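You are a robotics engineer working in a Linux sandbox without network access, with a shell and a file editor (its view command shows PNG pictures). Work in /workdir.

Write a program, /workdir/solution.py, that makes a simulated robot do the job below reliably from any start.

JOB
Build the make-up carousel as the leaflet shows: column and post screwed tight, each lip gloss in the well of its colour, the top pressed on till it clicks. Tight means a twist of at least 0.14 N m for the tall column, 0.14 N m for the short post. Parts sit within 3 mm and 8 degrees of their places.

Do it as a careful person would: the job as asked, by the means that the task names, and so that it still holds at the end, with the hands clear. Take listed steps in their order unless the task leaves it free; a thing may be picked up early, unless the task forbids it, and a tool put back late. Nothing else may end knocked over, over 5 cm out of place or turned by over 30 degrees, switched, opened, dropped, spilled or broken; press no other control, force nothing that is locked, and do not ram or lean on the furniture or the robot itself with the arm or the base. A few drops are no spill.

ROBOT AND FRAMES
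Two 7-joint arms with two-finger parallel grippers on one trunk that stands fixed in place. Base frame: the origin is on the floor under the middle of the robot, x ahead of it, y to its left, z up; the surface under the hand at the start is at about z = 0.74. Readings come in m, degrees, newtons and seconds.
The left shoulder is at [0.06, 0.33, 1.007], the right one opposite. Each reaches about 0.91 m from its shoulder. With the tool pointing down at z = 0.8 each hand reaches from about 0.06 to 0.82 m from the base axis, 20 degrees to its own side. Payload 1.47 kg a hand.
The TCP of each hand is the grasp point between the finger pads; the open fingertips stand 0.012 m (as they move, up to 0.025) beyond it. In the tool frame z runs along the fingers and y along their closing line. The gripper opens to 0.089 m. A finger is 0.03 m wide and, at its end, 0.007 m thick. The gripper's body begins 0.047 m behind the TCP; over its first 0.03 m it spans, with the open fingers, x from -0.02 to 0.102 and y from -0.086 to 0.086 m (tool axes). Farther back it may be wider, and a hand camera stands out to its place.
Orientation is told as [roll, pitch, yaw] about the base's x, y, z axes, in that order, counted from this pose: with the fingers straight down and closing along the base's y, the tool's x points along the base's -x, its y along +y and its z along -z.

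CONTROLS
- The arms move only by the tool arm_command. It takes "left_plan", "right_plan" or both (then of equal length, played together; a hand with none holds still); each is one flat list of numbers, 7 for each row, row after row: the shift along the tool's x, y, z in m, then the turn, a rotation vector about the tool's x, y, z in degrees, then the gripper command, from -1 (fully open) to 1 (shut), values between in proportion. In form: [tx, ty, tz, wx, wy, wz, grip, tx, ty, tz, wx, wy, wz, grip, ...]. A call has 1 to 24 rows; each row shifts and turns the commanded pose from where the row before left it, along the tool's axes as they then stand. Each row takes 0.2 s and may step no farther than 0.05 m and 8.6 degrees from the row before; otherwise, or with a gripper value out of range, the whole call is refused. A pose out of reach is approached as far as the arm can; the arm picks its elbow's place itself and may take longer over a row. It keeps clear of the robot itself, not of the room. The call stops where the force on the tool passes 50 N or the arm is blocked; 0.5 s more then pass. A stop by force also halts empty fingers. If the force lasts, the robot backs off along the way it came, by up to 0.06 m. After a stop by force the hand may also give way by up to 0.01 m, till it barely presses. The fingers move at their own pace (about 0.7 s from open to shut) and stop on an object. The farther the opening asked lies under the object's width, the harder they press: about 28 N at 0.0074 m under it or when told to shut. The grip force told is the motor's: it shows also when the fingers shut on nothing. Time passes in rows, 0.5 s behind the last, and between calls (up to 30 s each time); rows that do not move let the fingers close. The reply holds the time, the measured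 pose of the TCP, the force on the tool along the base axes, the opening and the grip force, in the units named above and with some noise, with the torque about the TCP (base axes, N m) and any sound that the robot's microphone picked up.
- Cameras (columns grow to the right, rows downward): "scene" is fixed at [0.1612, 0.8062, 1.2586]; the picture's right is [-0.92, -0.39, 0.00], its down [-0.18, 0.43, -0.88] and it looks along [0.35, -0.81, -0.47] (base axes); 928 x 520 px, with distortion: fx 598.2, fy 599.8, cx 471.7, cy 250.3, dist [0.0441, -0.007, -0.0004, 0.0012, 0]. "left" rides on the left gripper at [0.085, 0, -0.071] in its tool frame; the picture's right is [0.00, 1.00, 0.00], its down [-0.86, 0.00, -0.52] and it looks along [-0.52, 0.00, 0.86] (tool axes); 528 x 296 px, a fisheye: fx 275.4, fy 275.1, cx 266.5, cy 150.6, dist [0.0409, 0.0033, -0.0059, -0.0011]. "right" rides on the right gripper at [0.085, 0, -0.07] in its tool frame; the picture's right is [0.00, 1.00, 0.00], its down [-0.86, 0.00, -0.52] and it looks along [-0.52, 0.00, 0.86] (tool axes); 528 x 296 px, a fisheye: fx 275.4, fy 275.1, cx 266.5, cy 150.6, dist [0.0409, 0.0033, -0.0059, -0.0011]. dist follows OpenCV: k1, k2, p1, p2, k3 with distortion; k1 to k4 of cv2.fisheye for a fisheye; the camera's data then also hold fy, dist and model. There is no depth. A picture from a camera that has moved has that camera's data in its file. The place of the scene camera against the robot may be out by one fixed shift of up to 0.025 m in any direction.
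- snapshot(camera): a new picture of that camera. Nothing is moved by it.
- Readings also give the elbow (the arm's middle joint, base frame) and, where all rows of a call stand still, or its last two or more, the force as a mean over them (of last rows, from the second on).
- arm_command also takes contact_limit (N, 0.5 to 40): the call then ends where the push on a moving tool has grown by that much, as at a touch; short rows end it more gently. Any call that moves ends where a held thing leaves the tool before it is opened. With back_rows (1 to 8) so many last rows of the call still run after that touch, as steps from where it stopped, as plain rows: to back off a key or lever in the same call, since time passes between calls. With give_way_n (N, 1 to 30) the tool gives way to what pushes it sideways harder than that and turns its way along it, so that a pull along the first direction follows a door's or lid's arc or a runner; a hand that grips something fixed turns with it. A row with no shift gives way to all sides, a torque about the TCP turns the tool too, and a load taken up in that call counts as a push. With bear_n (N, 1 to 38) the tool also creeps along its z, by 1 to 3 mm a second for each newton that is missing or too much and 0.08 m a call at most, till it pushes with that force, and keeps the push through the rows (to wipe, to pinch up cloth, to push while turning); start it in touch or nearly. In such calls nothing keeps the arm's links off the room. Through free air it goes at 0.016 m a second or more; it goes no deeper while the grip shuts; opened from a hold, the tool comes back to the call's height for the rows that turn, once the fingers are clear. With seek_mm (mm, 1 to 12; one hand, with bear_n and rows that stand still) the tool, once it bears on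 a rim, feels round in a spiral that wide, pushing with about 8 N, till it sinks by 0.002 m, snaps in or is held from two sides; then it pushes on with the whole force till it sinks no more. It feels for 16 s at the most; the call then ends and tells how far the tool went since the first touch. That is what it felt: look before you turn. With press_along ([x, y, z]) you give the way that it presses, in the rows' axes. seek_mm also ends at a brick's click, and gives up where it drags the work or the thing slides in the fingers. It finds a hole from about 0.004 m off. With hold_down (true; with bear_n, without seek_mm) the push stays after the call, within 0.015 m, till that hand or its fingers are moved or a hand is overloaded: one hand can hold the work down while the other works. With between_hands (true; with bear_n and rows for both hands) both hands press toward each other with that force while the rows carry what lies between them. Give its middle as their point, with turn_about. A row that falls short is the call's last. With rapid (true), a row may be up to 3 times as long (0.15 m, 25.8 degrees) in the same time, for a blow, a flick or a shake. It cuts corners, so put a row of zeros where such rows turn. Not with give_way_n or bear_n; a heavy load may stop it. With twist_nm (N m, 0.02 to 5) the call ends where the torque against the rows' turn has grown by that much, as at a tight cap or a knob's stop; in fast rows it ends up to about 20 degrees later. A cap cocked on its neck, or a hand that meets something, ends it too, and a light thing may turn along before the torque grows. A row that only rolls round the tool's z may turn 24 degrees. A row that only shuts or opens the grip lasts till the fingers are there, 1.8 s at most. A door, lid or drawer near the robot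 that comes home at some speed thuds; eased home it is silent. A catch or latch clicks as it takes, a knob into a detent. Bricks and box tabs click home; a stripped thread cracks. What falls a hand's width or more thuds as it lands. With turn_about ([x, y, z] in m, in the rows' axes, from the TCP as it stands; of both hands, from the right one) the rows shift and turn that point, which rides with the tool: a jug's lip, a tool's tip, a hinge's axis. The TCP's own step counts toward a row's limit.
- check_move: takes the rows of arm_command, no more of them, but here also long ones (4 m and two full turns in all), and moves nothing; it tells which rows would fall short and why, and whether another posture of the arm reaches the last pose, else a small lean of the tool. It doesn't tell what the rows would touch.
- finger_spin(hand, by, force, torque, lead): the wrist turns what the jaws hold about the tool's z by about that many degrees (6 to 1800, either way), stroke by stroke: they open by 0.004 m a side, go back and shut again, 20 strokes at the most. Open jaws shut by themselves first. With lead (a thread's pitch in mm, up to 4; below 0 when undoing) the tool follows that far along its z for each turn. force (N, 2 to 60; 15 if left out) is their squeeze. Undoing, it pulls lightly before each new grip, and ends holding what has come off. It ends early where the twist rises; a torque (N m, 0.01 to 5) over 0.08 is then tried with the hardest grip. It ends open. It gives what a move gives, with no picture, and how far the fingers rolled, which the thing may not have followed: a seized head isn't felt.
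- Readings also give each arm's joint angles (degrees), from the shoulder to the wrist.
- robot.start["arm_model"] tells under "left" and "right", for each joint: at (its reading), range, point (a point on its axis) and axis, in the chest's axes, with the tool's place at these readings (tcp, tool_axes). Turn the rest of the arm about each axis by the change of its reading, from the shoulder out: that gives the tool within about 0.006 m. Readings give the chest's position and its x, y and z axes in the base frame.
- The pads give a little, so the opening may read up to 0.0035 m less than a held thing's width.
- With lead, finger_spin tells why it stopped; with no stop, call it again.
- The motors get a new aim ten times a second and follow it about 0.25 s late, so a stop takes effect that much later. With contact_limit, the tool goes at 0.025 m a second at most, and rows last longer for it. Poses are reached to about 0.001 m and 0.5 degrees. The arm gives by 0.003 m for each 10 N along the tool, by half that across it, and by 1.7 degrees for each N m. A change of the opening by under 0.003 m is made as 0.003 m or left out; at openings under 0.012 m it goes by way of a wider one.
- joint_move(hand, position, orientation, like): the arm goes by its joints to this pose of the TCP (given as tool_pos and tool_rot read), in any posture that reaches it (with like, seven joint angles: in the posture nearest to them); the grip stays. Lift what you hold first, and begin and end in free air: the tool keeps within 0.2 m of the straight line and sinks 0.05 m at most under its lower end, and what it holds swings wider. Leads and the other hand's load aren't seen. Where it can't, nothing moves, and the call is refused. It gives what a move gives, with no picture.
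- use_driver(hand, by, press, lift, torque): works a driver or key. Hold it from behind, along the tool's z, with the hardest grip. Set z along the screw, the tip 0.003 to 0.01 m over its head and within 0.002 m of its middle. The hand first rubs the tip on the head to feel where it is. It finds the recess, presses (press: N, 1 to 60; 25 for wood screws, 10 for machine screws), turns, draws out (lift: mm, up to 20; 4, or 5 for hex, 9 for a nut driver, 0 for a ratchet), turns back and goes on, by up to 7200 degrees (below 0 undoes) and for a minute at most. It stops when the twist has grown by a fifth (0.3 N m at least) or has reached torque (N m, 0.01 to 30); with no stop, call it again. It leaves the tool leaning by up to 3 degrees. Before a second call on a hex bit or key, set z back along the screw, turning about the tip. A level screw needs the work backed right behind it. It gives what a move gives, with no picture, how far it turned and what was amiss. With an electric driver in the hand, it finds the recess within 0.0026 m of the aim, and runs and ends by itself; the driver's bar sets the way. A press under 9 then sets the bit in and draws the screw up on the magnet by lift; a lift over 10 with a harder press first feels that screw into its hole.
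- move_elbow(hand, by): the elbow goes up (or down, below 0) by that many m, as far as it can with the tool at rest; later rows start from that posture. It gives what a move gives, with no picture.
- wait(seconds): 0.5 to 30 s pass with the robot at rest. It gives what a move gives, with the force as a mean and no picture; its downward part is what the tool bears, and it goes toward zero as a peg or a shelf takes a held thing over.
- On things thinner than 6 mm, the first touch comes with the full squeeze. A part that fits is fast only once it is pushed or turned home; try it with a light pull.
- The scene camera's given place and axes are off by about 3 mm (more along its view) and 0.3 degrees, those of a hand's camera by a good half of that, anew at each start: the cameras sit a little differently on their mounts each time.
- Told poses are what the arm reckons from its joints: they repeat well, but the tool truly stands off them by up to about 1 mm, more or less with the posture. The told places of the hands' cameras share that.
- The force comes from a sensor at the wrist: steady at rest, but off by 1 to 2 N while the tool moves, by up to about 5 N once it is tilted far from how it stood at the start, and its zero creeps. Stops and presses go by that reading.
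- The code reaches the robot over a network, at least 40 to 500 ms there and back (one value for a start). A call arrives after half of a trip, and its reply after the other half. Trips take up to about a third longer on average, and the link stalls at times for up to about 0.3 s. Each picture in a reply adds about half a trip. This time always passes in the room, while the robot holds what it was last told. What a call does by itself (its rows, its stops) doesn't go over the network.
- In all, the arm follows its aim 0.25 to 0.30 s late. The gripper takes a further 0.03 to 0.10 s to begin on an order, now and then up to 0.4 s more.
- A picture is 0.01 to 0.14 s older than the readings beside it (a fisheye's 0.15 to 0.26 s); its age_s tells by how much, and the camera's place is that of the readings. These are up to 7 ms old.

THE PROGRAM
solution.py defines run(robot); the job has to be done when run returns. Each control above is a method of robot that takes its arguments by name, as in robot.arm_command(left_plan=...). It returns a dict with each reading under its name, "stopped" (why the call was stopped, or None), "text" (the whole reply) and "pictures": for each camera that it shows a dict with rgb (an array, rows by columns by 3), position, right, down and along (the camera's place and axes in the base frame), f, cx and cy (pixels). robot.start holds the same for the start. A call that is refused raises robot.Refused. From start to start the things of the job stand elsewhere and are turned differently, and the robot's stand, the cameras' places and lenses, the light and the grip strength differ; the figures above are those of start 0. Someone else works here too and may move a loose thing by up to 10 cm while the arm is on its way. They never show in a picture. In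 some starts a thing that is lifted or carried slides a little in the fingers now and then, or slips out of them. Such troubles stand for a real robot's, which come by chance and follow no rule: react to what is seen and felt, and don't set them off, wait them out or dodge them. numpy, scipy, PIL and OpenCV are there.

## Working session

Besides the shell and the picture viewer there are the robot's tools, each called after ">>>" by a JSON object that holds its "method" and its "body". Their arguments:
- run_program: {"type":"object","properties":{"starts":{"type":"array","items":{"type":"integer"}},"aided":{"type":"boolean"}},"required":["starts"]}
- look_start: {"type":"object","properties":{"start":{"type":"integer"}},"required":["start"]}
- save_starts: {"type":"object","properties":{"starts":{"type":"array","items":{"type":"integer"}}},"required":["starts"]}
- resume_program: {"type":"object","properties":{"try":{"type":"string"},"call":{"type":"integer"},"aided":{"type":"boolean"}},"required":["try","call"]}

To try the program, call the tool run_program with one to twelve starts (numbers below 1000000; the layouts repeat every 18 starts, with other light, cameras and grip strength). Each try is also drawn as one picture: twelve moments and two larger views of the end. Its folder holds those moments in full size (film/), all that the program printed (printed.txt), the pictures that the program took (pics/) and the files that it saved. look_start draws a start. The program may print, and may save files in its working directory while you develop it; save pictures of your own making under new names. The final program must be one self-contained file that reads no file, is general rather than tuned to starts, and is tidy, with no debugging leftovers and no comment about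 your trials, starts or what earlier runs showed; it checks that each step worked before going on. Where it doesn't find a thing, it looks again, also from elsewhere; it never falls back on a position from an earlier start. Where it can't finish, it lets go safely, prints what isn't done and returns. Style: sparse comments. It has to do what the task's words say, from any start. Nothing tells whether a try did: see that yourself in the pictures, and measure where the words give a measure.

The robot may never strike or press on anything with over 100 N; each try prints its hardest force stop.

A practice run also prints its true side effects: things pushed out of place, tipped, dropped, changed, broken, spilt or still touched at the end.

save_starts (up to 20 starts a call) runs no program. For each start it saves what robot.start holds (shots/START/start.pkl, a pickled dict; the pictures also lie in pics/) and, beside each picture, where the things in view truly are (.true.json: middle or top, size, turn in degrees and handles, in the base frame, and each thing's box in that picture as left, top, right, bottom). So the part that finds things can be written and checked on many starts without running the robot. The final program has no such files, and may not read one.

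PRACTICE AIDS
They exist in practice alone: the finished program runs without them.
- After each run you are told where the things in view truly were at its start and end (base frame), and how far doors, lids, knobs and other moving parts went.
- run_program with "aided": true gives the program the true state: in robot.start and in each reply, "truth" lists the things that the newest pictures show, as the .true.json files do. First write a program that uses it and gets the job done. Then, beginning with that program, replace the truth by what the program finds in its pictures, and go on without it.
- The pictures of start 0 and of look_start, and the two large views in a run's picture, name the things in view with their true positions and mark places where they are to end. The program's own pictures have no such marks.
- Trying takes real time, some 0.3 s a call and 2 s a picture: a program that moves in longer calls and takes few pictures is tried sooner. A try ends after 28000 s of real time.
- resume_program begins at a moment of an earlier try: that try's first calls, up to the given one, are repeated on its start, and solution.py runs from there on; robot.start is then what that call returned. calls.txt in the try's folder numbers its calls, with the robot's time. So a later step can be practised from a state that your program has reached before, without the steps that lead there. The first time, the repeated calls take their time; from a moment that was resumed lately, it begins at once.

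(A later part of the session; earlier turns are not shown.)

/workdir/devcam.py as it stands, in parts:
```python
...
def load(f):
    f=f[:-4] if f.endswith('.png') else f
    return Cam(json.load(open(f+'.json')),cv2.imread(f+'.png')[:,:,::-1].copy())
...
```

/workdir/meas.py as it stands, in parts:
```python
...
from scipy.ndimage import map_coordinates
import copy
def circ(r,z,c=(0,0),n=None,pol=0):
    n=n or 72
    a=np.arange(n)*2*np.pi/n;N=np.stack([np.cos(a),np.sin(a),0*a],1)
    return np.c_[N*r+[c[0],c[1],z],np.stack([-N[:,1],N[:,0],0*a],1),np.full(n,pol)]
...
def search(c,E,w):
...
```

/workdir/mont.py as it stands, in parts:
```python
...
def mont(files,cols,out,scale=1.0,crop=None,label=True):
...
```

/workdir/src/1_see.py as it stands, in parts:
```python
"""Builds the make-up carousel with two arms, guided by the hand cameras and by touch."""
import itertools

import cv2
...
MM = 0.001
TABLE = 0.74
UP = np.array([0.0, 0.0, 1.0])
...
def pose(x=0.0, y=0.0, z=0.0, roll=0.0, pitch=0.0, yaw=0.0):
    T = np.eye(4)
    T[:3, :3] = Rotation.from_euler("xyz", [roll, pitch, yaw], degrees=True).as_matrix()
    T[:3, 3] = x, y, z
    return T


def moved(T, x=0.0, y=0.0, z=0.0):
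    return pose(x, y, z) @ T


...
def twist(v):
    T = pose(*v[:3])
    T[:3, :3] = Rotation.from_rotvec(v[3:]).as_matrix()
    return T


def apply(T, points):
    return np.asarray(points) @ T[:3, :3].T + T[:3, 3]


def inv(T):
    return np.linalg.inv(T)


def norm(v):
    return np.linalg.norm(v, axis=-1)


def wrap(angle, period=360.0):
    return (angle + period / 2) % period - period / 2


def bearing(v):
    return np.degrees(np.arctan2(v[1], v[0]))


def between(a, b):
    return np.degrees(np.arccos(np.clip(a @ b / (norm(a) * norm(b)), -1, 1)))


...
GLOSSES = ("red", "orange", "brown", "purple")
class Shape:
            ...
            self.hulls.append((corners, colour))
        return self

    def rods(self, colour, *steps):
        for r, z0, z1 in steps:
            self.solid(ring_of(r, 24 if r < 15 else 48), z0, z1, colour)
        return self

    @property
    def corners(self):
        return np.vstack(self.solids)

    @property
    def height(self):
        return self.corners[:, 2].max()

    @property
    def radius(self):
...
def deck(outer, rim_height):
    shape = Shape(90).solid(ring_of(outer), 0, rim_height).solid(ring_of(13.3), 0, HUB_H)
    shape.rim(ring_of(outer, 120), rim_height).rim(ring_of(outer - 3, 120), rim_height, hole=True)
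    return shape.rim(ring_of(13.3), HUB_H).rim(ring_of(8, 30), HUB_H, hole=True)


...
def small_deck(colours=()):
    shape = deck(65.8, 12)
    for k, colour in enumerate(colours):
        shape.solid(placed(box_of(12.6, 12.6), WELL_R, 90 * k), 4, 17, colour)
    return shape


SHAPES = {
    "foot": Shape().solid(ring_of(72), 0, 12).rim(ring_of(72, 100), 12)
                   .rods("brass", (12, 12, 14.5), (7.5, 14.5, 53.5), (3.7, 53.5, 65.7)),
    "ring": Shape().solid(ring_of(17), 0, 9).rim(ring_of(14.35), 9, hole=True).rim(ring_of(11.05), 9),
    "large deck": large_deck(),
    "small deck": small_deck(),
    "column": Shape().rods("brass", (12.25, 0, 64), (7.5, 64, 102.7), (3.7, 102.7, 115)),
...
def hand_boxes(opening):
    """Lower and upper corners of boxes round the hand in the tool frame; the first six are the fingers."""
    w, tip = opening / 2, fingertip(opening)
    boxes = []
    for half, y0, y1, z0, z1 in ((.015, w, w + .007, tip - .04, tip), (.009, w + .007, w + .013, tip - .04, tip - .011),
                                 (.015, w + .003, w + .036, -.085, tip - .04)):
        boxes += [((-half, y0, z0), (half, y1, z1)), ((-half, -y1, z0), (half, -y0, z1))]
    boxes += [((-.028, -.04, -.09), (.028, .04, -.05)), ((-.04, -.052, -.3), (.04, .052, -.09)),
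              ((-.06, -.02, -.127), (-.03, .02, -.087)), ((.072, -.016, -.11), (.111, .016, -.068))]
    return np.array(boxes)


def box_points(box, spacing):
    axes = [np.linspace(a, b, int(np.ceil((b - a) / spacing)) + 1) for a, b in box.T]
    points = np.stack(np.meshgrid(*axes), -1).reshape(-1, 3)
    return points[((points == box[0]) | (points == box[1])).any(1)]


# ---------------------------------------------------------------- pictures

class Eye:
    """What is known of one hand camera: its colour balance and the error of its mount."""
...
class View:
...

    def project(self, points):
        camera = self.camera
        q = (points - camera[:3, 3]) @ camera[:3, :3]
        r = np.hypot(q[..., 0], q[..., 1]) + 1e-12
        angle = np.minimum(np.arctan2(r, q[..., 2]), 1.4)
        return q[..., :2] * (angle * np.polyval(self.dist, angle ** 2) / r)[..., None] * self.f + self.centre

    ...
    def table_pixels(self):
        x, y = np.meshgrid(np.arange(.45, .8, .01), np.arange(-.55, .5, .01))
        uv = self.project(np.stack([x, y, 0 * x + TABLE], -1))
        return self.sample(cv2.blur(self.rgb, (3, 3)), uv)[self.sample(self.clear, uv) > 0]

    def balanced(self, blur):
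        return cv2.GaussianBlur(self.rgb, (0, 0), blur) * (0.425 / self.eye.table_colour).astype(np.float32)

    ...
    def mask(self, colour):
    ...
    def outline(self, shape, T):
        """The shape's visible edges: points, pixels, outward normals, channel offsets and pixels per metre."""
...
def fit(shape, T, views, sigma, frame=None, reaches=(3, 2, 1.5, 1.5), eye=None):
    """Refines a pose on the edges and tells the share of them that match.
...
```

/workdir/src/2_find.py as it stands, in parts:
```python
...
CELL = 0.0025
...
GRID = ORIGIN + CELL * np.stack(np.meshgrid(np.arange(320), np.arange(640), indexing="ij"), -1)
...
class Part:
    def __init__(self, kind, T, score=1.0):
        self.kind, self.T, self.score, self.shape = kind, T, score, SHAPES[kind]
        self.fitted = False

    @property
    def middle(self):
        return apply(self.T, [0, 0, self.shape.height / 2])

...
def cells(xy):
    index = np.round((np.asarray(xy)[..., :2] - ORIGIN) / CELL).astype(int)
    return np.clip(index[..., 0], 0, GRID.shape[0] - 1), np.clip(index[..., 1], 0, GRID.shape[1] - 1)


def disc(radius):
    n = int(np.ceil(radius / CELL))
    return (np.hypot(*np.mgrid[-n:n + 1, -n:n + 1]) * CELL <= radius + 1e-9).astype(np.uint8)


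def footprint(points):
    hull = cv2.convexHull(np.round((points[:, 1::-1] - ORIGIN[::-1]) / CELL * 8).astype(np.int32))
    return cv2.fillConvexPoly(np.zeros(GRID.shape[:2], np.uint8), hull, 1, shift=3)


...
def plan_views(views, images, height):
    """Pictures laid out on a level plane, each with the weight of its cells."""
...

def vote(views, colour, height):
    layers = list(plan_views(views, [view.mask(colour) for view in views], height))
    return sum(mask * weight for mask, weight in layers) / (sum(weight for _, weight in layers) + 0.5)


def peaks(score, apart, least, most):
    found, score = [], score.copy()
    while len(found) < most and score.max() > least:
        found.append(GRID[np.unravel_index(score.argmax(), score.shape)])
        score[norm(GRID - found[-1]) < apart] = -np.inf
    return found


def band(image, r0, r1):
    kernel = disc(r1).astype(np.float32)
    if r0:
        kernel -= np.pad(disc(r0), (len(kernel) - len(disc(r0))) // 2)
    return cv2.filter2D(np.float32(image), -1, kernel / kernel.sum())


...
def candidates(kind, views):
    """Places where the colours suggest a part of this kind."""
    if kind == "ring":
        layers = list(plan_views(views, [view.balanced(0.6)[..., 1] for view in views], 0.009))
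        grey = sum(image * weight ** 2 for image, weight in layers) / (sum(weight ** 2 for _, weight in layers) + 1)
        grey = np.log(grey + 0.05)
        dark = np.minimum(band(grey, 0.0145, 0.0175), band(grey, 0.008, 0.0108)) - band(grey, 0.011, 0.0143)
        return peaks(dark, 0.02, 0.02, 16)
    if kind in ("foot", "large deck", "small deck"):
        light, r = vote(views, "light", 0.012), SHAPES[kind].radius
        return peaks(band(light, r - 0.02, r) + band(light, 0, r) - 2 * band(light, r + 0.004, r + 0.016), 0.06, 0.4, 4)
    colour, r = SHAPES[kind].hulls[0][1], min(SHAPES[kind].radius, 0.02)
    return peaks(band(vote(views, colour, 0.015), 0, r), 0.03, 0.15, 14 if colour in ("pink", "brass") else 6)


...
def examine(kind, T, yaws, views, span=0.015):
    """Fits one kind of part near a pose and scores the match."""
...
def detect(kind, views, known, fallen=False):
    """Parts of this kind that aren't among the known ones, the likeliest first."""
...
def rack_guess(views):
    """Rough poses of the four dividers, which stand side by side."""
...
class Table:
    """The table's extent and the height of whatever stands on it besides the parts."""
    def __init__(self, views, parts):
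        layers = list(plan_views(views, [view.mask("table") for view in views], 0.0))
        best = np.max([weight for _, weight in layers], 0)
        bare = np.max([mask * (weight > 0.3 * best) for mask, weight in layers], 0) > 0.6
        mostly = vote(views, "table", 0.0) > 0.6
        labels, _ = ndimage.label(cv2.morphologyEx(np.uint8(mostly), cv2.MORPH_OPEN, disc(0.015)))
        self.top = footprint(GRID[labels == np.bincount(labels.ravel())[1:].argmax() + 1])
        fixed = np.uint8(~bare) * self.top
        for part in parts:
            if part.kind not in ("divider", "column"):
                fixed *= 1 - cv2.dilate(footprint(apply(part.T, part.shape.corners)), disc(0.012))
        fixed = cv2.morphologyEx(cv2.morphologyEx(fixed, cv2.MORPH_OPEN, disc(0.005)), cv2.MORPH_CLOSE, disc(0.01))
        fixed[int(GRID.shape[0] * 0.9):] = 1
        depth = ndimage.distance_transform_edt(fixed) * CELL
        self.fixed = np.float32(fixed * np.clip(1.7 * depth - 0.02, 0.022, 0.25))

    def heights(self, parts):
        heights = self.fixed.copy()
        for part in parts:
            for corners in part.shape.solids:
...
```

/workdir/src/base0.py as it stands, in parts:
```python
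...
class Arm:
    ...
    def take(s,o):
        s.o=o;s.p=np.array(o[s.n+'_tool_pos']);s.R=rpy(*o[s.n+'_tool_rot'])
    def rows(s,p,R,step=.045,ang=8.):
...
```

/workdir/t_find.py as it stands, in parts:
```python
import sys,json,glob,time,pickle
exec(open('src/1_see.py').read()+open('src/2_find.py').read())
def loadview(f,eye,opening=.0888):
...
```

```bash
cd /workdir && ls runs start0/pics runs/005_start0 runs/005_start0/pics | head -80; cat mont.py; python3 t_find.py 0 1 2
```

```text
runs:
002_start0
003_start0
004_start0
005_start0
005_start1
005_start2
005_start3
005_start4
005_start5
005_start6
005_start7
005_start8

runs/005_start0:
calls.txt
film
film.png
pics
printed.txt
solution.py

runs/005_start0/pics:
000_left.json
000_left.png
000_right.json
000_right.png
000_scene.json
000_scene.png
003_left.json
003_left.png
006_left.json
006_left.png
008_left.json
008_left.png
011_left.json
011_left.png
014_right.json
014_right.png
017_right.json
017_right.png
020_right.json
020_right.png
022_right.json
022_right.png

start0/pics:
000_left.json
000_left.png
000_right.json
000_right.png
000_scene.json
000_scene.png
import sys,cv2,numpy as np
def mont(files,cols,out,scale=1.0,crop=None,label=True):
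    ims=[]
    for f in files:
        im=cv2.imread(f) if isinstance(f,str) else f
        if crop: im=im[crop[1]:crop[3],crop[0]:crop[2]]
        im=cv2.resize(im,None,fx=scale,fy=scale,interpolation=cv2.INTER_AREA if scale<1 else cv2.INTER_CUBIC)
        if label and isinstance(f,str): cv2.putText(im,f[-32:],(3,14),0,0.45,(0,255,255),1)
        ims.append(im)
    h=max(i.shape[0] for i in ims);w=max(i.shape[1] for i in ims)
    rows=(len(ims)+cols-1)//cols
    M=np.zeros((rows*h,cols*w,3),np.uint8)
    for k,i in enumerate(ims): M[k//cols*h:k//cols*h+i.shape[0],k%cols*w:k%cols*w+i.shape[1]]=i
    cv2.imwrite(out,M)
0: large 0.60/0.11; foot 0.68/0.00; small 0.56/0.00; colum 0.71/0.22; top 0.87/0.29; pot 0.85/0.00; red 0.64/0.00; orang 0.72/0.00; brown 0.63/0.10; purpl 0.69/0.00; post 0.63/0.28; ring 0.42/0.33 ERR297; divid 0.85/0.00;  rpob 6
1: large 0.73/0.06; foot 0.76/0.00; small 0.58/0.00; colum 0.60/0.29; top 0.74/0.35; pot 0.91/0.00; red 0.60/0.00; orang 0.67/0.00; brown 0.71/0.11; purpl 0.62/0.00; post 0.77/0.37; ring 0.59/0.34 ERR272; divid 0.87/0.00;  pobr 5
2: large 0.54/0.08; foot 0.60/0.00; small 0.53/0.01; colum 0.75/0.27; top 0.83/0.48; pot 0.76/0.42; red 0.56/0.00; orang 0.69/0.00; brown 0.63/0.00; purpl 0.49/0.00; post 0.80/0.29; ring 0.58/0.52; divid 0.78/0.00 ERR4;  pobr 5
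```

View /workdir/start0/pics/000_scene.png

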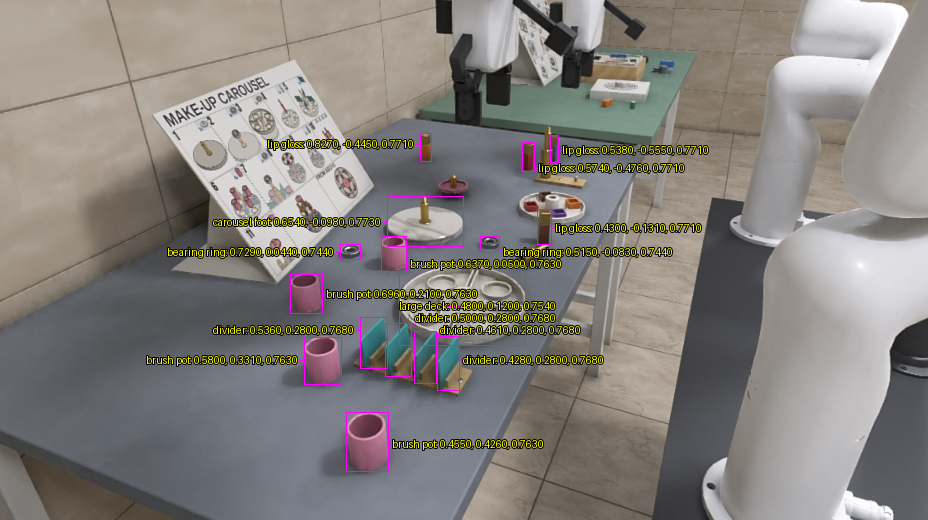

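```bash
cd /workdir && python3 -c "
from mont import mont
import glob
fs=sorted(glob.glob('runs/003_start0/pics/*.png'))
print([f.split('/')[-1][:-4] for f in fs])
d='runs/003_start0/pics/'
pick=[f for f in fs if f.split('/')[-1][:3] in ('015','028','052','063','075','088','101','113','041')]
mont(pick,3,'v/a.png',1.0)
"
```

```text
['000_left', '000_right', '000_scene', '003_left', '006_left', '012_left', '015_left', '017_left', '025_left', '028_left', '030_left', '038_left', '041_left', '050_right', '053_right', '055_right', '063_right', '066_right', '073_right', '076_right', '078_right', '086_right', '088_right', '091_right', '099_right', '101_right', '104_right', '111_right', '113_right', '116_right', '123_right', '125_right', '131_right', '133_right']
```

View /workdir/v/a.png

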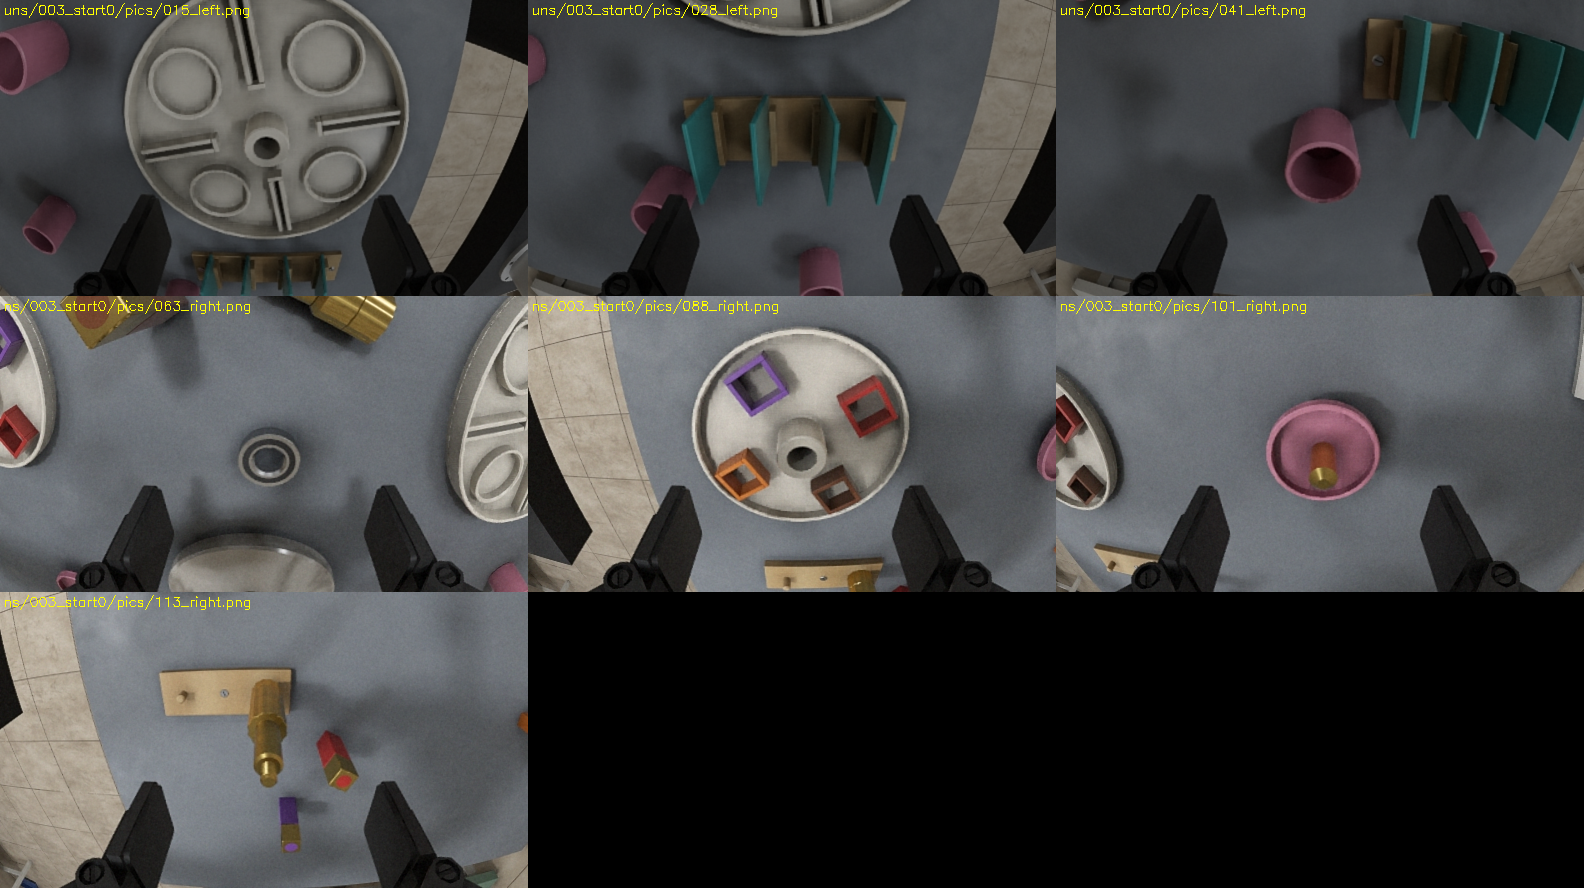

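```bash
cd /workdir && python3 - <<'E'
s=open('src/2_find.py').read()
a=s.index('        layers = list(plan_views(views, [view.balanced(0.6)');b=s.index('    if kind in ("foot", "large deck"')
s=s[:a]+'''        grey = [np.log(view.balanced(0.8)[..., 1] + 0.05) for view in views]
        lines = [np.minimum(abs(image - cv2.GaussianBlur(image, (0, 0), 2.5)), 0.08) / 0.08 for image in grey]
        lines, bare = blend(views, lines, 0.008), vote(views, "table", 0.008)
        plain = (band(bare, 0.02, 0.03) > 0.6) & (band(bare, 0, 0.017) > 0.2)
        return peaks(plain * (np.minimum(band(lines, 0, 0.011), band(lines, 0.011, 0.017)) - band(lines, 0.022, 0.03)),
                     0.02, 0.05, 14)
'''+s[b:]
s=s.replace('''def vote(views, colour, height):
    layers = list(plan_views(views, [view.mask(colour) for view in views], height))
    return sum(mask * weight for mask, weight in layers) / (sum(weight for _, weight in layers) + 0.5)
''','''def blend(views, images, height):
    layers = list(plan_views(views, images, height))
    return sum(image * weight for image, weight in layers) / (sum(weight for _, weight in layers) + 0.5)


def vote(views, colour, height):
    return blend(views, [view.mask(colour) for view in views], height)
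''')
s=s.replace('''        fixed[int(GRID.shape[0] * 0.9):] = 1
''','''        fixed[int(GRID.shape[0] * 0.9):] = 1
        fixed = ndimage.binary_fill_holes(fixed)
''')
open('src/2_find.py','w').write(s)
E
python3 t_find.py 0 1 2 3 4 5 6 7 8 | sed 's/large.*post/post/'
```

```text
0: post 0.63/0.28; ring 0.70/0.19; divid 0.85/0.00;  rpob 6
1: post 0.77/0.37; ring 0.84/0.25; divid 0.87/0.00;  pobr 5
2: post 0.80/0.29; ring 0.58/0.18; divid 0.78/0.00 ERR4;  pobr 5
3: post 0.60/0.35; ring 0.54/0.23; divid 0.82/0.00 ERR6;  rpob 5
4: post 0.66/0.34; ring 0.72/0.24 ERR7; divid 0.86/0.00;  rpob 6
5: post 0.70/0.33; ring 0.63/0.24 ERR5; divid 0.83/0.00;  rpob 5
6: post 0.80/0.29; ring 0.59/0.18; divid 0.80/0.00;  rpob 5
7: post 0.59/0.33; ring 0.48/0.18 ERR5; divid 0.84/0.00;  obrp 6
8: post 0.75/0.26; ring 0.76/0.39; divid 0.80/0.00;  rpob 6
```

View /workdir/v/a.png

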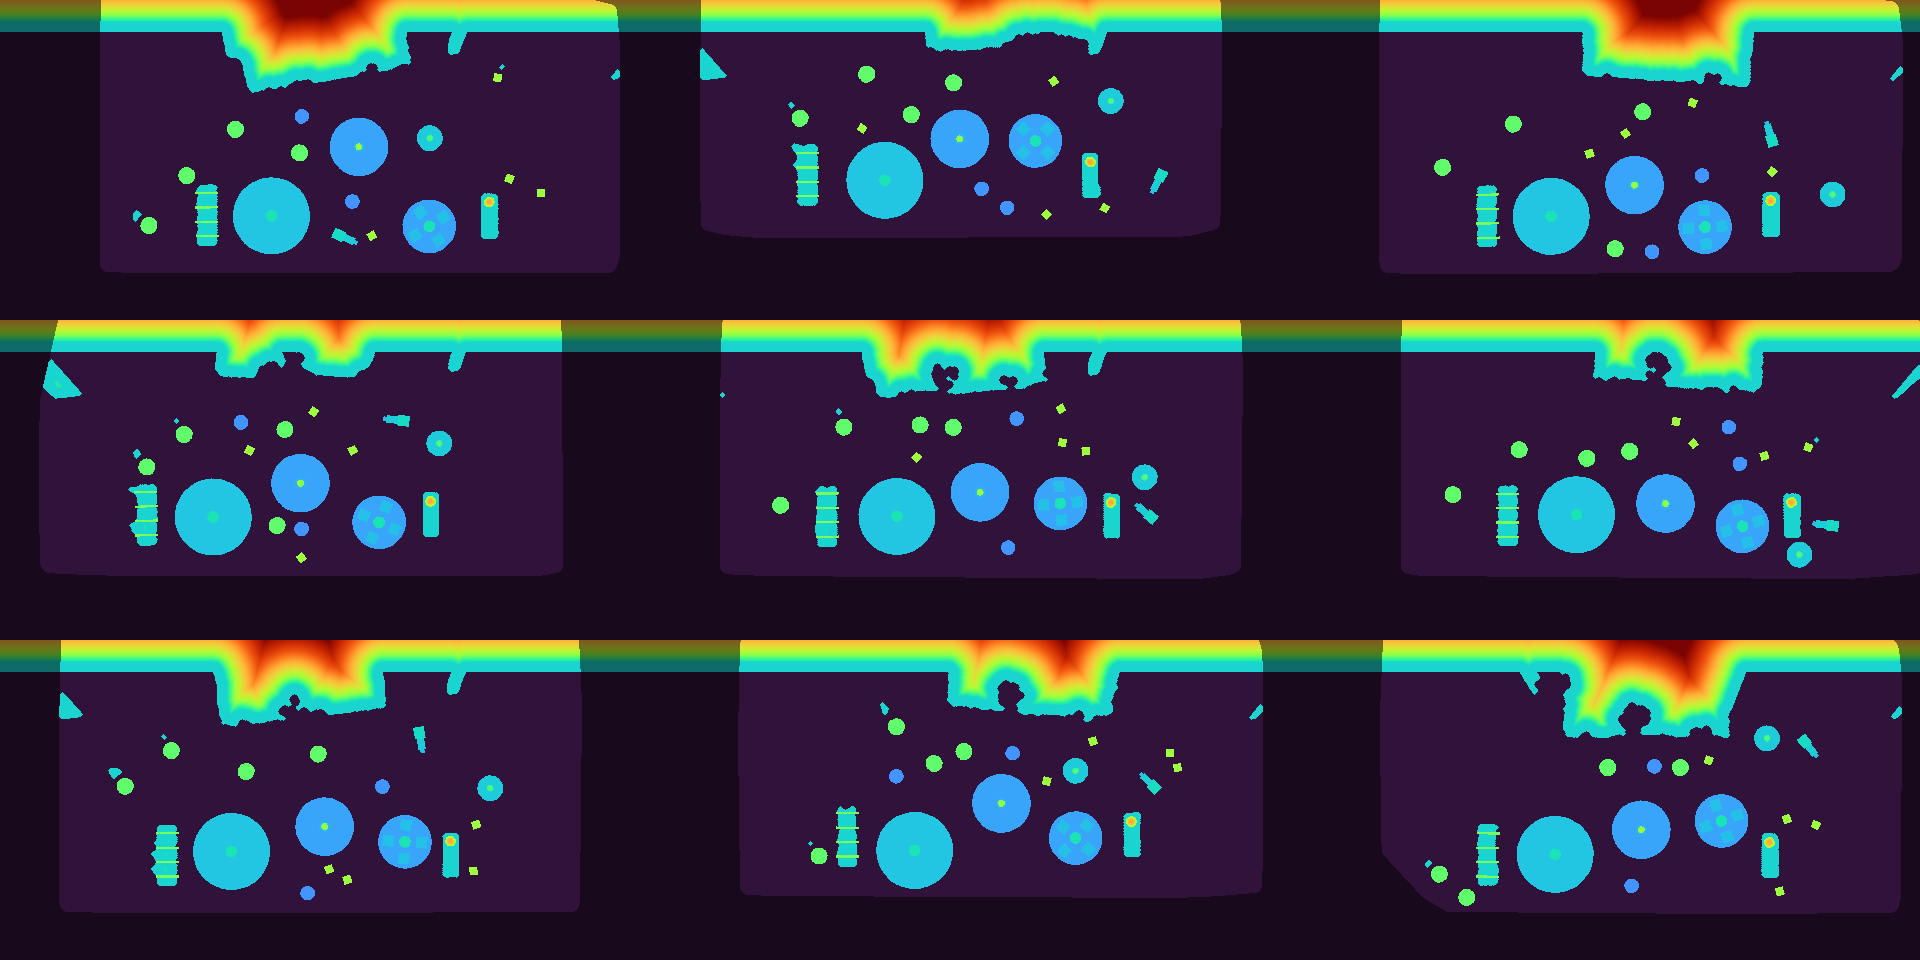

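```bash
cd /workdir && python3 - <<'E'
s=open('src/2_find.py').read()
a=s.index('        fixed = cv2.morphologyEx(cv2.morphologyEx(fixed');b=s.index('        depth = ndimage')
s=s[:a]+'''        fixed = cv2.morphologyEx(cv2.morphologyEx(fixed, cv2.MORPH_OPEN, disc(0.005)), cv2.MORPH_CLOSE, disc(0.01))
        labels, count = ndimage.label(fixed)
        fixed[:] = 0
        for blob in (GRID[labels == k + 1] for k in range(count)):
            if len(blob) * CELL ** 2 > 0.0015:
                fixed |= footprint(blob)
        fixed[int(GRID.shape[0] * 0.9):] = 1
'''+s[b:]
s=s.replace('''        self.top = footprint(GRID[labels == np.bincount(labels.ravel())[1:].argmax() + 1])
''','''        self.top = footprint(np.vstack([GRID[labels == np.bincount(labels.ravel())[1:].argmax() + 1],
                                        *(apply(part.T, part.shape.corners)[:, :2] for part in parts)]))
''')
open('src/2_find.py','w').write(s)
E
cat > src/3_arm.py <<'E'


# ---------------------------------------------------------------- the arms

class Trouble(Exception):
    """Something went wrong that a new attempt may mend."""


def tool_at(x, y, z, yaw, lean=0.0):
    """A tool pose; lean tips the wrist toward the camera's side."""
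    return pose(x, y, z, pitch=-lean, yaw=yaw) @ pose(pitch=180)


def tilt_of(T):
    """The level rotation vector that takes straight down to the tool's axis."""
    axis = np.cross(-UP, T[:3, 2])
    return axis / (norm(axis) + 1e-12) * np.radians(between(-UP, T[:3, 2]))


def difference(a, b):
    """The shift and the rotation vector from pose a to pose b, in the base frame."""
    return np.r_[b[:3, 3] - a[:3, 3], Rotation.from_matrix(b[:3, :3] @ a[:3, :3].T).as_rotvec()]


def changed(T, change):
    out = twist(change) @ pose(*-T[:3, 3]) @ T
    return moved(out, *T[:3, 3])


class Arm:
    def __init__(self, robot, name):
        self.robot, self.name, self.side = robot, name, 1 if name == "left" else -1
        self.shoulder = np.array([0.06, 0.33 * self.side, 1.007])
        self.eye, self.grip, self.held, self.hold = Eye(), -1.0, None, None
        self.note(robot.start)
        self.aim = self.tool

    def note(self, reply):
        read = lambda key: np.array(reply[f"{self.name}_{key}"])
        self.tool = pose(*read("tool_pos"), *read("tool_rot")) @ pose(pitch=180)
        self.opening, self.force, self.torque = float(read("opening")), read("wrist_force"), read("ft_torque")
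        self.stopped, self.reply = reply.get("stopped"), reply

    def wrist(self, T):
        """How far the arm has to stretch for a pose, and the turn of its last joint counted from the stop."""
        back = apply(inv(T), self.shoulder) + [0, 0, 0.2467]
        return np.hypot(norm(back[:2]) - 0.076, back[2]), self.side * bearing(back) % 360

    def spin(self, T):
        """The tool's turn about the vertical, unwrapped to lie within the last joint's range."""
        yaw = bearing(-Rotation.from_rotvec(-tilt_of(T)).apply(T[:3, 0]))
        rough = bearing(T[:3, 3] - self.shoulder) + self.side * self.wrist(T)[1]
        return rough + wrap(yaw - rough)

    def rows(self, poses):
        rows = []
        for a, b in zip([self.aim] + poses, poses):
            step = inv(a) @ b
            rows += [*step[:3, 3], *Rotation.from_matrix(step[:3, :3]).as_rotvec(degrees=True), self.grip]
        return {f"{self.name}_plan": [float(value) for value in rows]}

    def play(self, poses, rest=0, **options):
        """Goes through the poses, one a row, and tells whether it got to the last."""
        poses = list(poses) or [self.aim]
        poses += poses[-1:] * rest
        for chunk in np.array_split(np.arange(len(poses)), -(-len(poses) // 24)):
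            chunk = [poses[i] for i in chunk]
            self.note(self.robot.arm_command(**self.rows(chunk), **options))
            self.aim = chunk[-1]
            if self.stopped or "bear_n" in options:
                self.aim = self.tool
            if self.stopped:
                return False
        return True

    def line(self, goal, step=0.02, **options):
        change = difference(self.aim, goal)
        count = int(max(norm(change[:3]) / step, np.degrees(norm(change[3:])) / 6)) + 1
        return self.play([changed(self.aim, change * (k + 1) / count) for k in range(count)], **options)

    def set_opening(self, opening):
        self.grip = float(np.clip((0.0448 - opening) / 0.0455, -1, 1))
        self.play([])

    def look(self):
        picture = self.robot.snapshot(camera=self.name)["pictures"][self.name]
        return View(picture, self.eye, self.tool, self.opening)
E
cat > build.sh <<'E'
#!/bin/bash
# ./build.sh [dev files...]
cd /workdir
cat src/[1-9]_*.py "$@" > solution.py && python3 -m py_compile solution.py && wc -l solution.py
E
chmod +x build.sh; rm src/base0.py
python3 t_find.py 0 1 2 3 4 5 6 7 8 >/dev/null
cat > /tmp/t.py <<'E'
exec(open('src/1_see.py').read()+open('src/2_find.py').read()+open('src/3_arm.py').read())
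import pickle
class R: start=pickle.load(open('shots/0/start.pkl','rb'))
for n in('left','right'):
    a=Arm(R,n);print(np.round(a.tool,3),a.wrist(a.tool),a.spin(a.tool),R.start[n+'_joint angles'])
    print([round(a.spin(tool_at(.5,0,.8,y))) for y in range(0,360,45)],[round(a.spin(tool_at(.5,0,.8,y,40))) for y in range(0,360,45)])
print(np.round(tool_at(0,0,0,0,20),2))
print(R.start.keys())
for j in R.start['arm_model']['left']['joints'] if 'joints' in R.start['arm_model']['left'] else [R.start['arm_model']['left']]: print(j)
E
python3 /tmp/t.py
```

```text
[[-1.     0.     0.     0.445]
 [ 0.     1.     0.     0.127]
 [-0.     0.    -1.     1.053]
 [ 0.     0.     0.     1.   ]] (np.float64(0.4631336579591717), np.float64(27.801458779934134)) 0.0 [41.0, -8.8, -12.1, 112.2, -1.9, 76.4, -150.6]
[0, 45, 90, 135, 180, 225, 270, 315] [0, 45, 90, 135, 180, 225, 270, 315]
[[-1.     0.     0.     0.428]
 [ 0.     1.     0.002 -0.282]
 [-0.     0.002 -1.     1.008]
 [ 0.     0.     0.     1.   ]] (np.float64(0.38517023260169203), np.float64(7.426465935277448)) 1.7763568394002505e-15 [83.2, -47.1, -56.5, 127.8, -37.8, 84.3, -138.2]
[0, -315, -270, -225, -180, -135, -90, -45] [0, -315, -270, -225, -180, -135, -90, -45]
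[[-0.94  0.    0.34  0.  ]
 [ 0.    1.    0.    0.  ]
 [-0.34  0.   -0.94  0.  ]
 [ 0.    0.    0.    1.  ]]
dict_keys(['stopped', 'text', 'time', 'left_tool_pos', 'left_tool_rot', 'left_wrist_force', 'left_ft_torque', 'left_opening', 'left_grip_force', 'left_joint angles', 'left_elbow', 'right_tool_pos', 'right_tool_rot', 'right_wrist_force', 'right_ft_torque', 'right_opening', 'right_grip_force', 'right_joint angles', 'right_elbow', 'chest position', 'chest axes', 'pictures', 'arm_model'])
{'at': [40.97, -8.83, -12.15, 112.21, -1.9, 76.42, -150.61], 'range': [[-175.0, 175.0], [-116.0, 118.0], [-175.0, 175.0], [-3.0, 181.0], [-175.0, 175.0], [-95.0, 178.0], [-175.0, 175.0]], 'point': [[0.06, 0.33, 0.0], [0.06, 0.33, 0.0], [0.0261, 0.3595, 0.2895], [0.0716, 0.3346, 0.2974], [0.3787, 0.1644, 0.2923], [0.3787, 0.1644, 0.2923], [0.4449, 0.1271, 0.1953]], 'axis': [[0.0, 0.0, -1.0], [0.6556, 0.7551, 0.0], [0.1159, -0.1006, -0.9882], [0.4839, 0.8745, -0.0323], [-0.8468, 0.4773, 0.2346], [0.491, 0.8712, -0.0001], [-0.0001, 0.0001, 1.0]], 'slides': [False, False, False, False, False, False, False], 'tcp': [0.445, 0.1271, 0.0455], 'tool_axes': [[-1.0, 0.0004, -0.0001], [0.0004, 1.0, -0.0001], [0.0001, -0.0001, -1.0]]}
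```

```bash
cd /workdir && python3 - <<'E'
s=open('src/1_see.py').read()
s=s.replace('''((-.06, -.02, -.127), (-.03, .02, -.087)), ((.072, -.016, -.11), (.111, .016, -.068))]''','''((-.06, -.02, -.127), (-.03, .02, -.087)), ((.072, -.016, -.11), (.111, .016, -.068)),
              ((.03, -.012, -.14), (.08, .012, -.087))]''')
s=s.replace('''# ---------------------------------------------------------------- pictures
''','''@functools.cache
def hand_points(opening, spacing):
    return np.vstack([box_points(box, spacing) for box in hand_boxes(opening)])


# ---------------------------------------------------------------- pictures
''')
s=s.replace('import itertools\n','import copy\nimport functools\nimport itertools\n')
s=s.replace('''    def project(self, points):''','''    def without(self, parts):
        """This view with the places of the given parts blanked out."""
        view = copy.copy(self)
        for part in parts:
            for corners in part.shape.solids:
                cover = self.cover(apply(part.T, corners))
                view.clear = view.clear * (1 - cv2.dilate(cover, np.ones((5, 5), np.uint8)))
        return view

    def project(self, points):''')
open('src/1_see.py','w').write(s)
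s=open('src/2_find.py').read()
s=s.replace('''        self.fitted = False
''','''        self.on = None
''')
open('src/2_find.py','w').write(s)
E
cat > src/4_bench.py <<'E'


# ---------------------------------------------------------------- looking and moving about

COUNTS = {"large deck": 1, "foot": 1, "small deck": 1, "column": 1, "top": 1, "pot": 4,
          **dict.fromkeys(GLOSSES, 1), "post": 1, "ring": 2, "divider": 4}
LOOKOUTS = {"left": ((.40, .08, 0), (.60, .04, -10), (.62, .34, 12), (.40, .36, 25)),
            "right": ((.40, -.42, -35), (.62, -.42, -22), (.62, -.16, 0), (.40, -.14, 0))}
SURE = 0.4
STRETCH = 0.632


def rise(poses, points, heights):
    """How far each pose would have to go up for the points to clear the heights."""
    poses = np.array(poses)
    points = points @ poses[:, :3, :3].transpose(0, 2, 1) + poses[:, None, :3, 3]
    return (heights[cells(points)] + TABLE - points[..., 2]).max(1)


class Bench:
    def __init__(self, robot):
        self.robot, self.arms = robot, [Arm(robot, "left"), Arm(robot, "right")]
        self.parts, self.table = [], None

    def every(self, *kinds):
        return [part for part in self.parts if part.kind in kinds]

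    def one(self, kind):
        return self.every(kind)[0]

    def heights(self, margin, *without):
        if self.table is None:
            return np.zeros(GRID.shape[:2])
        without += tuple(arm.held for arm in self.arms)
        return cv2.dilate(self.table.heights([part for part in self.parts if part not in without]), disc(margin))

    def update(self, part, T):
        """Gives a part a new pose and takes along what stands on it."""
        for other in self.parts:
            if other.on is part:
                self.update(other, T @ inv(part.T) @ other.T)
        part.T = T

    def route(self, arm, goal):
        """A way to the goal that keeps the hand and its load just clear of all things."""
        start, s = arm.aim, np.linspace(0, 1, 121)[:, None]
        ends = [np.r_[T[:3, 3], arm.spin(T), tilt_of(T)] for T in (start, goal)]
        way = ends[0] * (1 - s) + ends[1] * s
        make = lambda row: changed(tool_at(*row[:4]), np.r_[0, 0, 0, row[4:]])
        points = hand_points(round(arm.opening, 3), 0.015)
        if arm.held:
            points = np.vstack([points, apply(arm.hold, arm.held.shape.points)])
        floor = way[:, 2] + rise([make(row) for row in way], points, self.heights(0.015)) + 0.015
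        effort = lambda d: np.maximum(norm(d[..., :3]) / 0.04, (abs(d[..., 3]) + np.degrees(norm(d[..., 4:]))) / 8)
        way[:, 2] = np.maximum(way[:, 2], (floor - 0.025 * effort(ends[1] - ends[0]) * abs(s - s.T)).max(1))
        way = np.vstack([ends[0], way, ends[1]])
        spent = np.r_[0, np.cumsum(effort(np.diff(way, axis=0)) + 1e-9)]
        calls = int(spent[-1] / 19) + 1
        count = int(spent[-1] / calls) + 3
        pace = np.cumsum(np.tile(np.minimum(1, np.minimum(np.arange(count), np.arange(count)[::-1]) / 2 + 0.5), calls))
        way = np.array([np.interp(pace / pace[-1] * spent[-1], spent, column) for column in way.T]).T
        return [[make(row) for row in leg] for leg in np.split(way, calls)]

    def travel(self, arm, goal):
        for other in self.arms:
            if other is not arm and norm((other.aim - self.parking(other))[:3, 3]) > 0.01:
                self.drive(other, self.parking(other))
        self.drive(arm, goal)

    @staticmethod
    def parking(arm):
        return tool_at(0.32, 0.52 * arm.side, 1.05, 70 * arm.side)

    def drive(self, arm, goal):
        for _ in range(3):
            legs = self.route(arm, goal)
            if all(arm.play(leg, rest=2 * (leg is legs[-1])) for leg in legs):
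                miss = difference(arm.tool, goal)
                if norm(miss[:3]) < 0.004 and norm(miss[3:]) < 0.03:
                    return
            arm.aim = arm.tool
        raise Trouble(f"the {arm.name} arm didn't get there ({arm.stopped})")

    def overview(self, shift=0.0):
        views = []
        for arm in self.arms:
            for x, y, yaw in LOOKOUTS[arm.name]:
                self.travel(arm, tool_at(x - shift, y + shift * arm.side, 0.98, yaw + 800 * shift * arm.side))
                views.append(arm.look())
            if arm.eye.table_colour is None:
                arm.eye.table_colour = np.median(np.vstack([view.table_pixels() for view in views[-4:]]), 0)
        return views

    def survey(self):
        views = []
        for shift in (0.0, 0.05):
            views += self.overview(shift)
            found, missing = [], []
            for kind, count in COUNTS.items():
                seen = rack_guess(views) if kind == "divider" else detect(kind, views, found)
                seen = [part for part in seen[:count] if part.score > (SURE if shift == 0 else 0.8 * SURE)]
                found += seen
                missing += [kind] * (count - len(seen))
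            if not missing:
                break
        self.parts, self.table = found, Table(views, found)
        return missing

    def unhidden(self, view, part):
        """The view without whatever may hide the part."""
        low = part.middle[2]
        return view.without([other for other in self.parts if other is not part and other is not part.on
                             and apply(other.T, other.shape.corners)[:, 2].max() > low])

    def calibrate(self, arm, deck):
        """Finds the camera's true place on the hand by turning it over a deck."""
        for _ in range(3):
            poses = [tool_at(*deck.T[:2, 3], TABLE + 0.085, bearing(deck.middle - arm.shoulder) + arm.side * turn)
                     for turn in (50, 170, 290)]
            up = max(0, rise(poses, hand_points(0.089, 0.015), self.heights(0.015)).max() + 0.015)
            views, seen = [], []
            for T in poses:
                self.travel(arm, moved(T, z=up))
                views.append(self.unhidden(arm.look(), deck))
                seen.append(examine(deck.kind, deck.T, (0,), views[-1:]))
            if all(part.score > 0.3 and norm(part.middle - seen[0].middle) < 0.012 for part in seen):
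                deck.shape, deck.wells = seen[-1].shape, seen[-1].wells
                T = moved(seen[-1].T, *np.mean([part.middle for part in seen], 0) - seen[-1].middle)
                spots = [apply(inv(view.tool), part.middle - T[:3, 3] + view.tool[:3, 3])[:2] for view, part in zip(views, seen)]
                arm.eye.mount = arm.eye.mount @ pose(*-np.mean(spots, 0) @ (inv(views[0].tool) @ views[0].camera)[:2, :3])
                deck.T, share = fit(deck.shape, T, views, (3, 3, .3, .15, .15, 3), reaches=(5, 3, 2, 1.5, 1.5), eye=arm.eye)
                return share
            self.search(deck)
E
python3 - <<'E'
s=open('/workdir/src/1_see.py').read()
s=s.replace('''    @property
    def height(self):''','''    @functools.cached_property
    def points(self):
        """Points all over the surface."""
        rims = [np.linspace(a, b, 6) for corners in self.solids for a, b in zip(*np.split(corners, 2))]
        return np.vstack([np.vstack(rims) * [k, k, 1] for k in (1, 0.7, 0.4)])

    @property
    def height(self):''')
open('/workdir/src/1_see.py','w').write(s)
s=open('/workdir/src/2_find.py').read()
s=s.replace("        self.on = None\n","        self.on = self.wells = None\n")
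open('/workdir/src/2_find.py','w').write(s)
E
cat > dev.py <<'E'


# ---- dev only
import pickle, os, sys, time
np.set_printoptions(precision=2, suppress=True, linewidth=200)
class Spy:
    def __init__(self, robot): self.r, self.n, self.start, self.Refused = robot, 0, robot.start, robot.Refused
    def __getattr__(self, name):
        f = getattr(self.r, name)
        def g(**k):
            self.n += 1
            o = f(**k)
            return o
        return g
def overlay(v, parts, name, k=2):
    im = np.clip(v.balanced(.1)*290, 0, 255).astype(np.uint8)[:, :, ::-1]; im = cv2.resize(im, None, fx=k, fy=k, interpolation=cv2.INTER_CUBIC)
    im[cv2.resize(v.clear, None, fx=k, fy=k, interpolation=0) == 0, 0] //= 2
    for shape, T in parts:
        for x, y in (v.outline(shape, T)[1]+.5)*k-.5: cv2.circle(im, (int(x*8), int(y*8)), 4, (0, 255, 0), -1, cv2.LINE_AA, 3)
    cv2.imwrite(name+'.png', im)
def vec(T): return np.r_[T[:3, 3]*1e3, Rotation.from_matrix(T[:3, :3]).as_euler('xyz', degrees=True)]
def dif(a, b): d = difference(a, b); return np.r_[d[:3]*1e3, np.degrees(d[3:])]
def save(job, name):
    st = dict(parts=[{**vars(p), 'shape': None, 'on': job.parts.index(p.on) if p.on else None} for p in job.parts], table=vars(job.table),
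              arms=[dict(eye=vars(a.eye), grip=a.grip, aim=a.aim, hold=a.hold, held=job.parts.index(a.held) if a.held else None) for a in job.arms])
    pickle.dump(st, open(f'state_{name}.pkl', 'wb')); print('SAVED', name, 'call', job.robot.n)
def load(job, path):
    st = pickle.load(open('/workdir/runs/'+path, 'rb'))
    job.parts = [Part(d['kind'], d['T']) for d in st['parts']]
    for p, d in zip(job.parts, st['parts']):
        vars(p).update(d); p.shape = small_deck(p.wells) if p.wells else SHAPES[p.kind]
        p.on = None if d['on'] is None else job.parts[d['on']]
    job.table = Table.__new__(Table); vars(job.table).update(st['table'])
    for a, d in zip(job.arms, st['arms']):
        vars(a.eye).update(d['eye']); a.grip, a.aim, a.hold = d['grip'], d['aim'], d['hold']
        a.held = None if d['held'] is None else job.parts[d['held']]
E
cat > x.py <<'E'
def run(robot):
    b = Bench(Spy(robot))
    print(b.survey())
    for arm, kind in zip(b.arms[::-1], ('small deck', 'large deck')):
        print(b.calibrate(arm, b.one(kind)), vec(arm.eye.mount), vec(b.one(kind).T))
    save(b, 'cal')
    a = b.arms[0]
    o = b.robot.check_move(**a.rows([moved(a.aim, x=.1), moved(a.aim, x=.5)])); print({k: v for k, v in o.items() if 'left' not in k and 'right' not in k})
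    o = b.robot.check_move(**a.rows([moved(a.aim, x=.1)])); print(o['text'])
    g = a.aim
    for d in [(.2,0,0)]*4+[(0,.2,0)]*4+[(0,0,-2)]*4+[(-.2,0,0)]*4:
        a.line(moved(a.aim, *np.array(d)*MM)); print(d, dif(g, a.aim)[:3], dif(a.aim, a.tool))
E
./build.sh dev.py x.py
```

```text
890 solution.py
```

>>> {"method": "run_program", "body": {"starts": [0]}}

```text
start 0: the program ran to its end; ended at 105 s after 50 calls; force stops 0; side effects: none; picture: runs/006_start0/film.png
truly, at the start (base frame, m): carousel foot middle [0.654, -0.098, 0.773], turned 70.0 degrees; bearing ring middle [0.729, 0.044, 0.744], turned 96.0 degrees; bearing ring middle [0.515, -0.083, 0.744], turned 84.0 degrees; divider middle [0.428, 0.28, 0.768], turned -90.0 degrees; brush pot middle [0.696, 0.21, 0.763], turned 48.0 degrees; divider middle [0.461, 0.28, 0.768], turned -90.0 degrees; brush pot middle [0.637, 0.05, 0.763], turned -124.0 degrees; divider middle [0.5, 0.28, 0.768], turned -90.0 degrees; brush pot middle [0.58, 0.331, 0.763], turned -92.0 degrees; divider middle [0.536, 0.28, 0.768], turned -90.0 degrees; brush pot middle [0.455, 0.426, 0.763], turned -126.0 degrees; lip gloss middle [0.574, -0.476, 0.771], turned -118.0 degrees; lip gloss middle [0.538, -0.555, 0.771], turned -88.0 degrees; lip gloss middle [0.827, -0.445, 0.771], turned 4.0 degrees; lip gloss middle [0.43, -0.131, 0.771], turned 28.0 degrees; large deck middle [0.48, 0.12, 0.754], turned -80.0 degrees
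truly, at the end (base frame, m): carousel foot middle [0.654, -0.098, 0.773], turned 70.0 degrees; bearing ring middle [0.729, 0.044, 0.744], turned 96.0 degrees; bearing ring middle [0.515, -0.083, 0.744], turned 84.0 degrees; divider middle [0.428, 0.28, 0.768], turned -90.0 degrees; brush pot middle [0.696, 0.21, 0.763], turned 48.0 degrees; divider middle [0.461, 0.28, 0.768], turned -90.0 degrees; brush pot middle [0.637, 0.05, 0.763], turned -124.0 degrees; divider middle [0.5, 0.28, 0.768], turned -90.0 degrees; brush pot middle [0.58, 0.331, 0.763], turned -92.0 degrees; divider middle [0.536, 0.28, 0.768], turned -90.0 degrees; brush pot middle [0.455, 0.426, 0.763], turned -126.0 degrees; lip gloss middle [0.574, -0.476, 0.771], turned -118.0 degrees; lip gloss middle [0.538, -0.555, 0.771], turned -88.0 degrees; lip gloss middle [0.827, -0.445, 0.771], turned 4.0 degrees; lip gloss middle [0.43, -0.131, 0.771], turned 28.0 degrees; large deck middle [0.48, 0.12, 0.754], turned -80.0 degrees
[]
0.6985932 [ 0.25  2.66 -0.71  0.07  0.13  0.08] [ 455.45 -274.15  739.96    0.26   -0.     32.87]
0.9211414 [-0.16  0.4  -1.29 -0.03  0.03 -0.08] [479.82 120.04 739.96   0.07  -0.01  10.02]
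SAVED cal call 32
{'stopped': None, 'text': 'left hand would fall short: row 2 (row 2: the arm is stretched; short by 0.228 m and 0.0 degrees; no clear posture reaches the last pose from here)', 'pictures': {}}
every row is in reach
(0.2, 0, 0) [0.2 0.  0. ] [-0.06 -0.13 -0.2  -0.21 -0.08 -0.17]
(0.2, 0, 0) [0.4 0.  0. ] [-0.16 -0.13 -0.2  -0.21 -0.08 -0.17]
(0.2, 0, 0) [0.6 0.  0. ] [-0.46 -0.13 -0.2  -0.21 -0.08 -0.17]
(0.2, 0, 0) [0.8 0.  0. ] [-0.56 -0.03 -0.2  -0.21 -0.08 -0.17]
(0, 0.2, 0) [0.8 0.2 0. ] [-0.66 -0.33 -0.2  -0.21 -0.08 -0.17]
(0, 0.2, 0) [0.8 0.4 0. ] [-0.56 -0.53 -0.2  -0.21 -0.08 -0.17]
(0, 0.2, 0) [0.8 0.6 0. ] [ 0.34 -0.53 -0.2  -0.21 -0.08 -0.17]
(0, 0.2, 0) [0.8 0.8 0. ] [ 0.34 -0.83 -0.2  -0.21 -0.08 -0.17]
(0, 0, -2) [ 0.8  0.8 -2. ] [ 0.24 -0.63 -0.4  -0.11 -0.09 -0.17]
(0, 0, -2) [ 0.8  0.8 -4. ] [ 0.24 -0.73 -0.4  -0.11 -0.09 -0.17]
(0, 0, -2) [ 0.8  0.8 -6. ] [ 0.54 -0.53 -0.1  -0.21 -0.08 -0.17]
(0, 0, -2) [ 0.8  0.8 -8. ] [ 0.24 -0.73 -0.2  -0.21 -0.08 -0.17]
(-0.2, 0, 0) [ 0.6  0.8 -8. ] [ 0.34 -0.63 -0.2  -0.21 -0.08 -0.17]
(-0.2, 0, 0) [ 0.4  0.8 -8. ] [ 0.54 -0.63 -0.2  -0.21 -0.08 -0.17]
(-0.2, 0, 0) [ 0.2  0.8 -8. ] [-0.56  0.07 -0.2  -0.21 -0.08 -0.17]
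(-0.2, 0, 0) [ 0.   0.8 -8. ] [-0.36  0.07 -0.2  -0.21 -0.08 -0.17]
```

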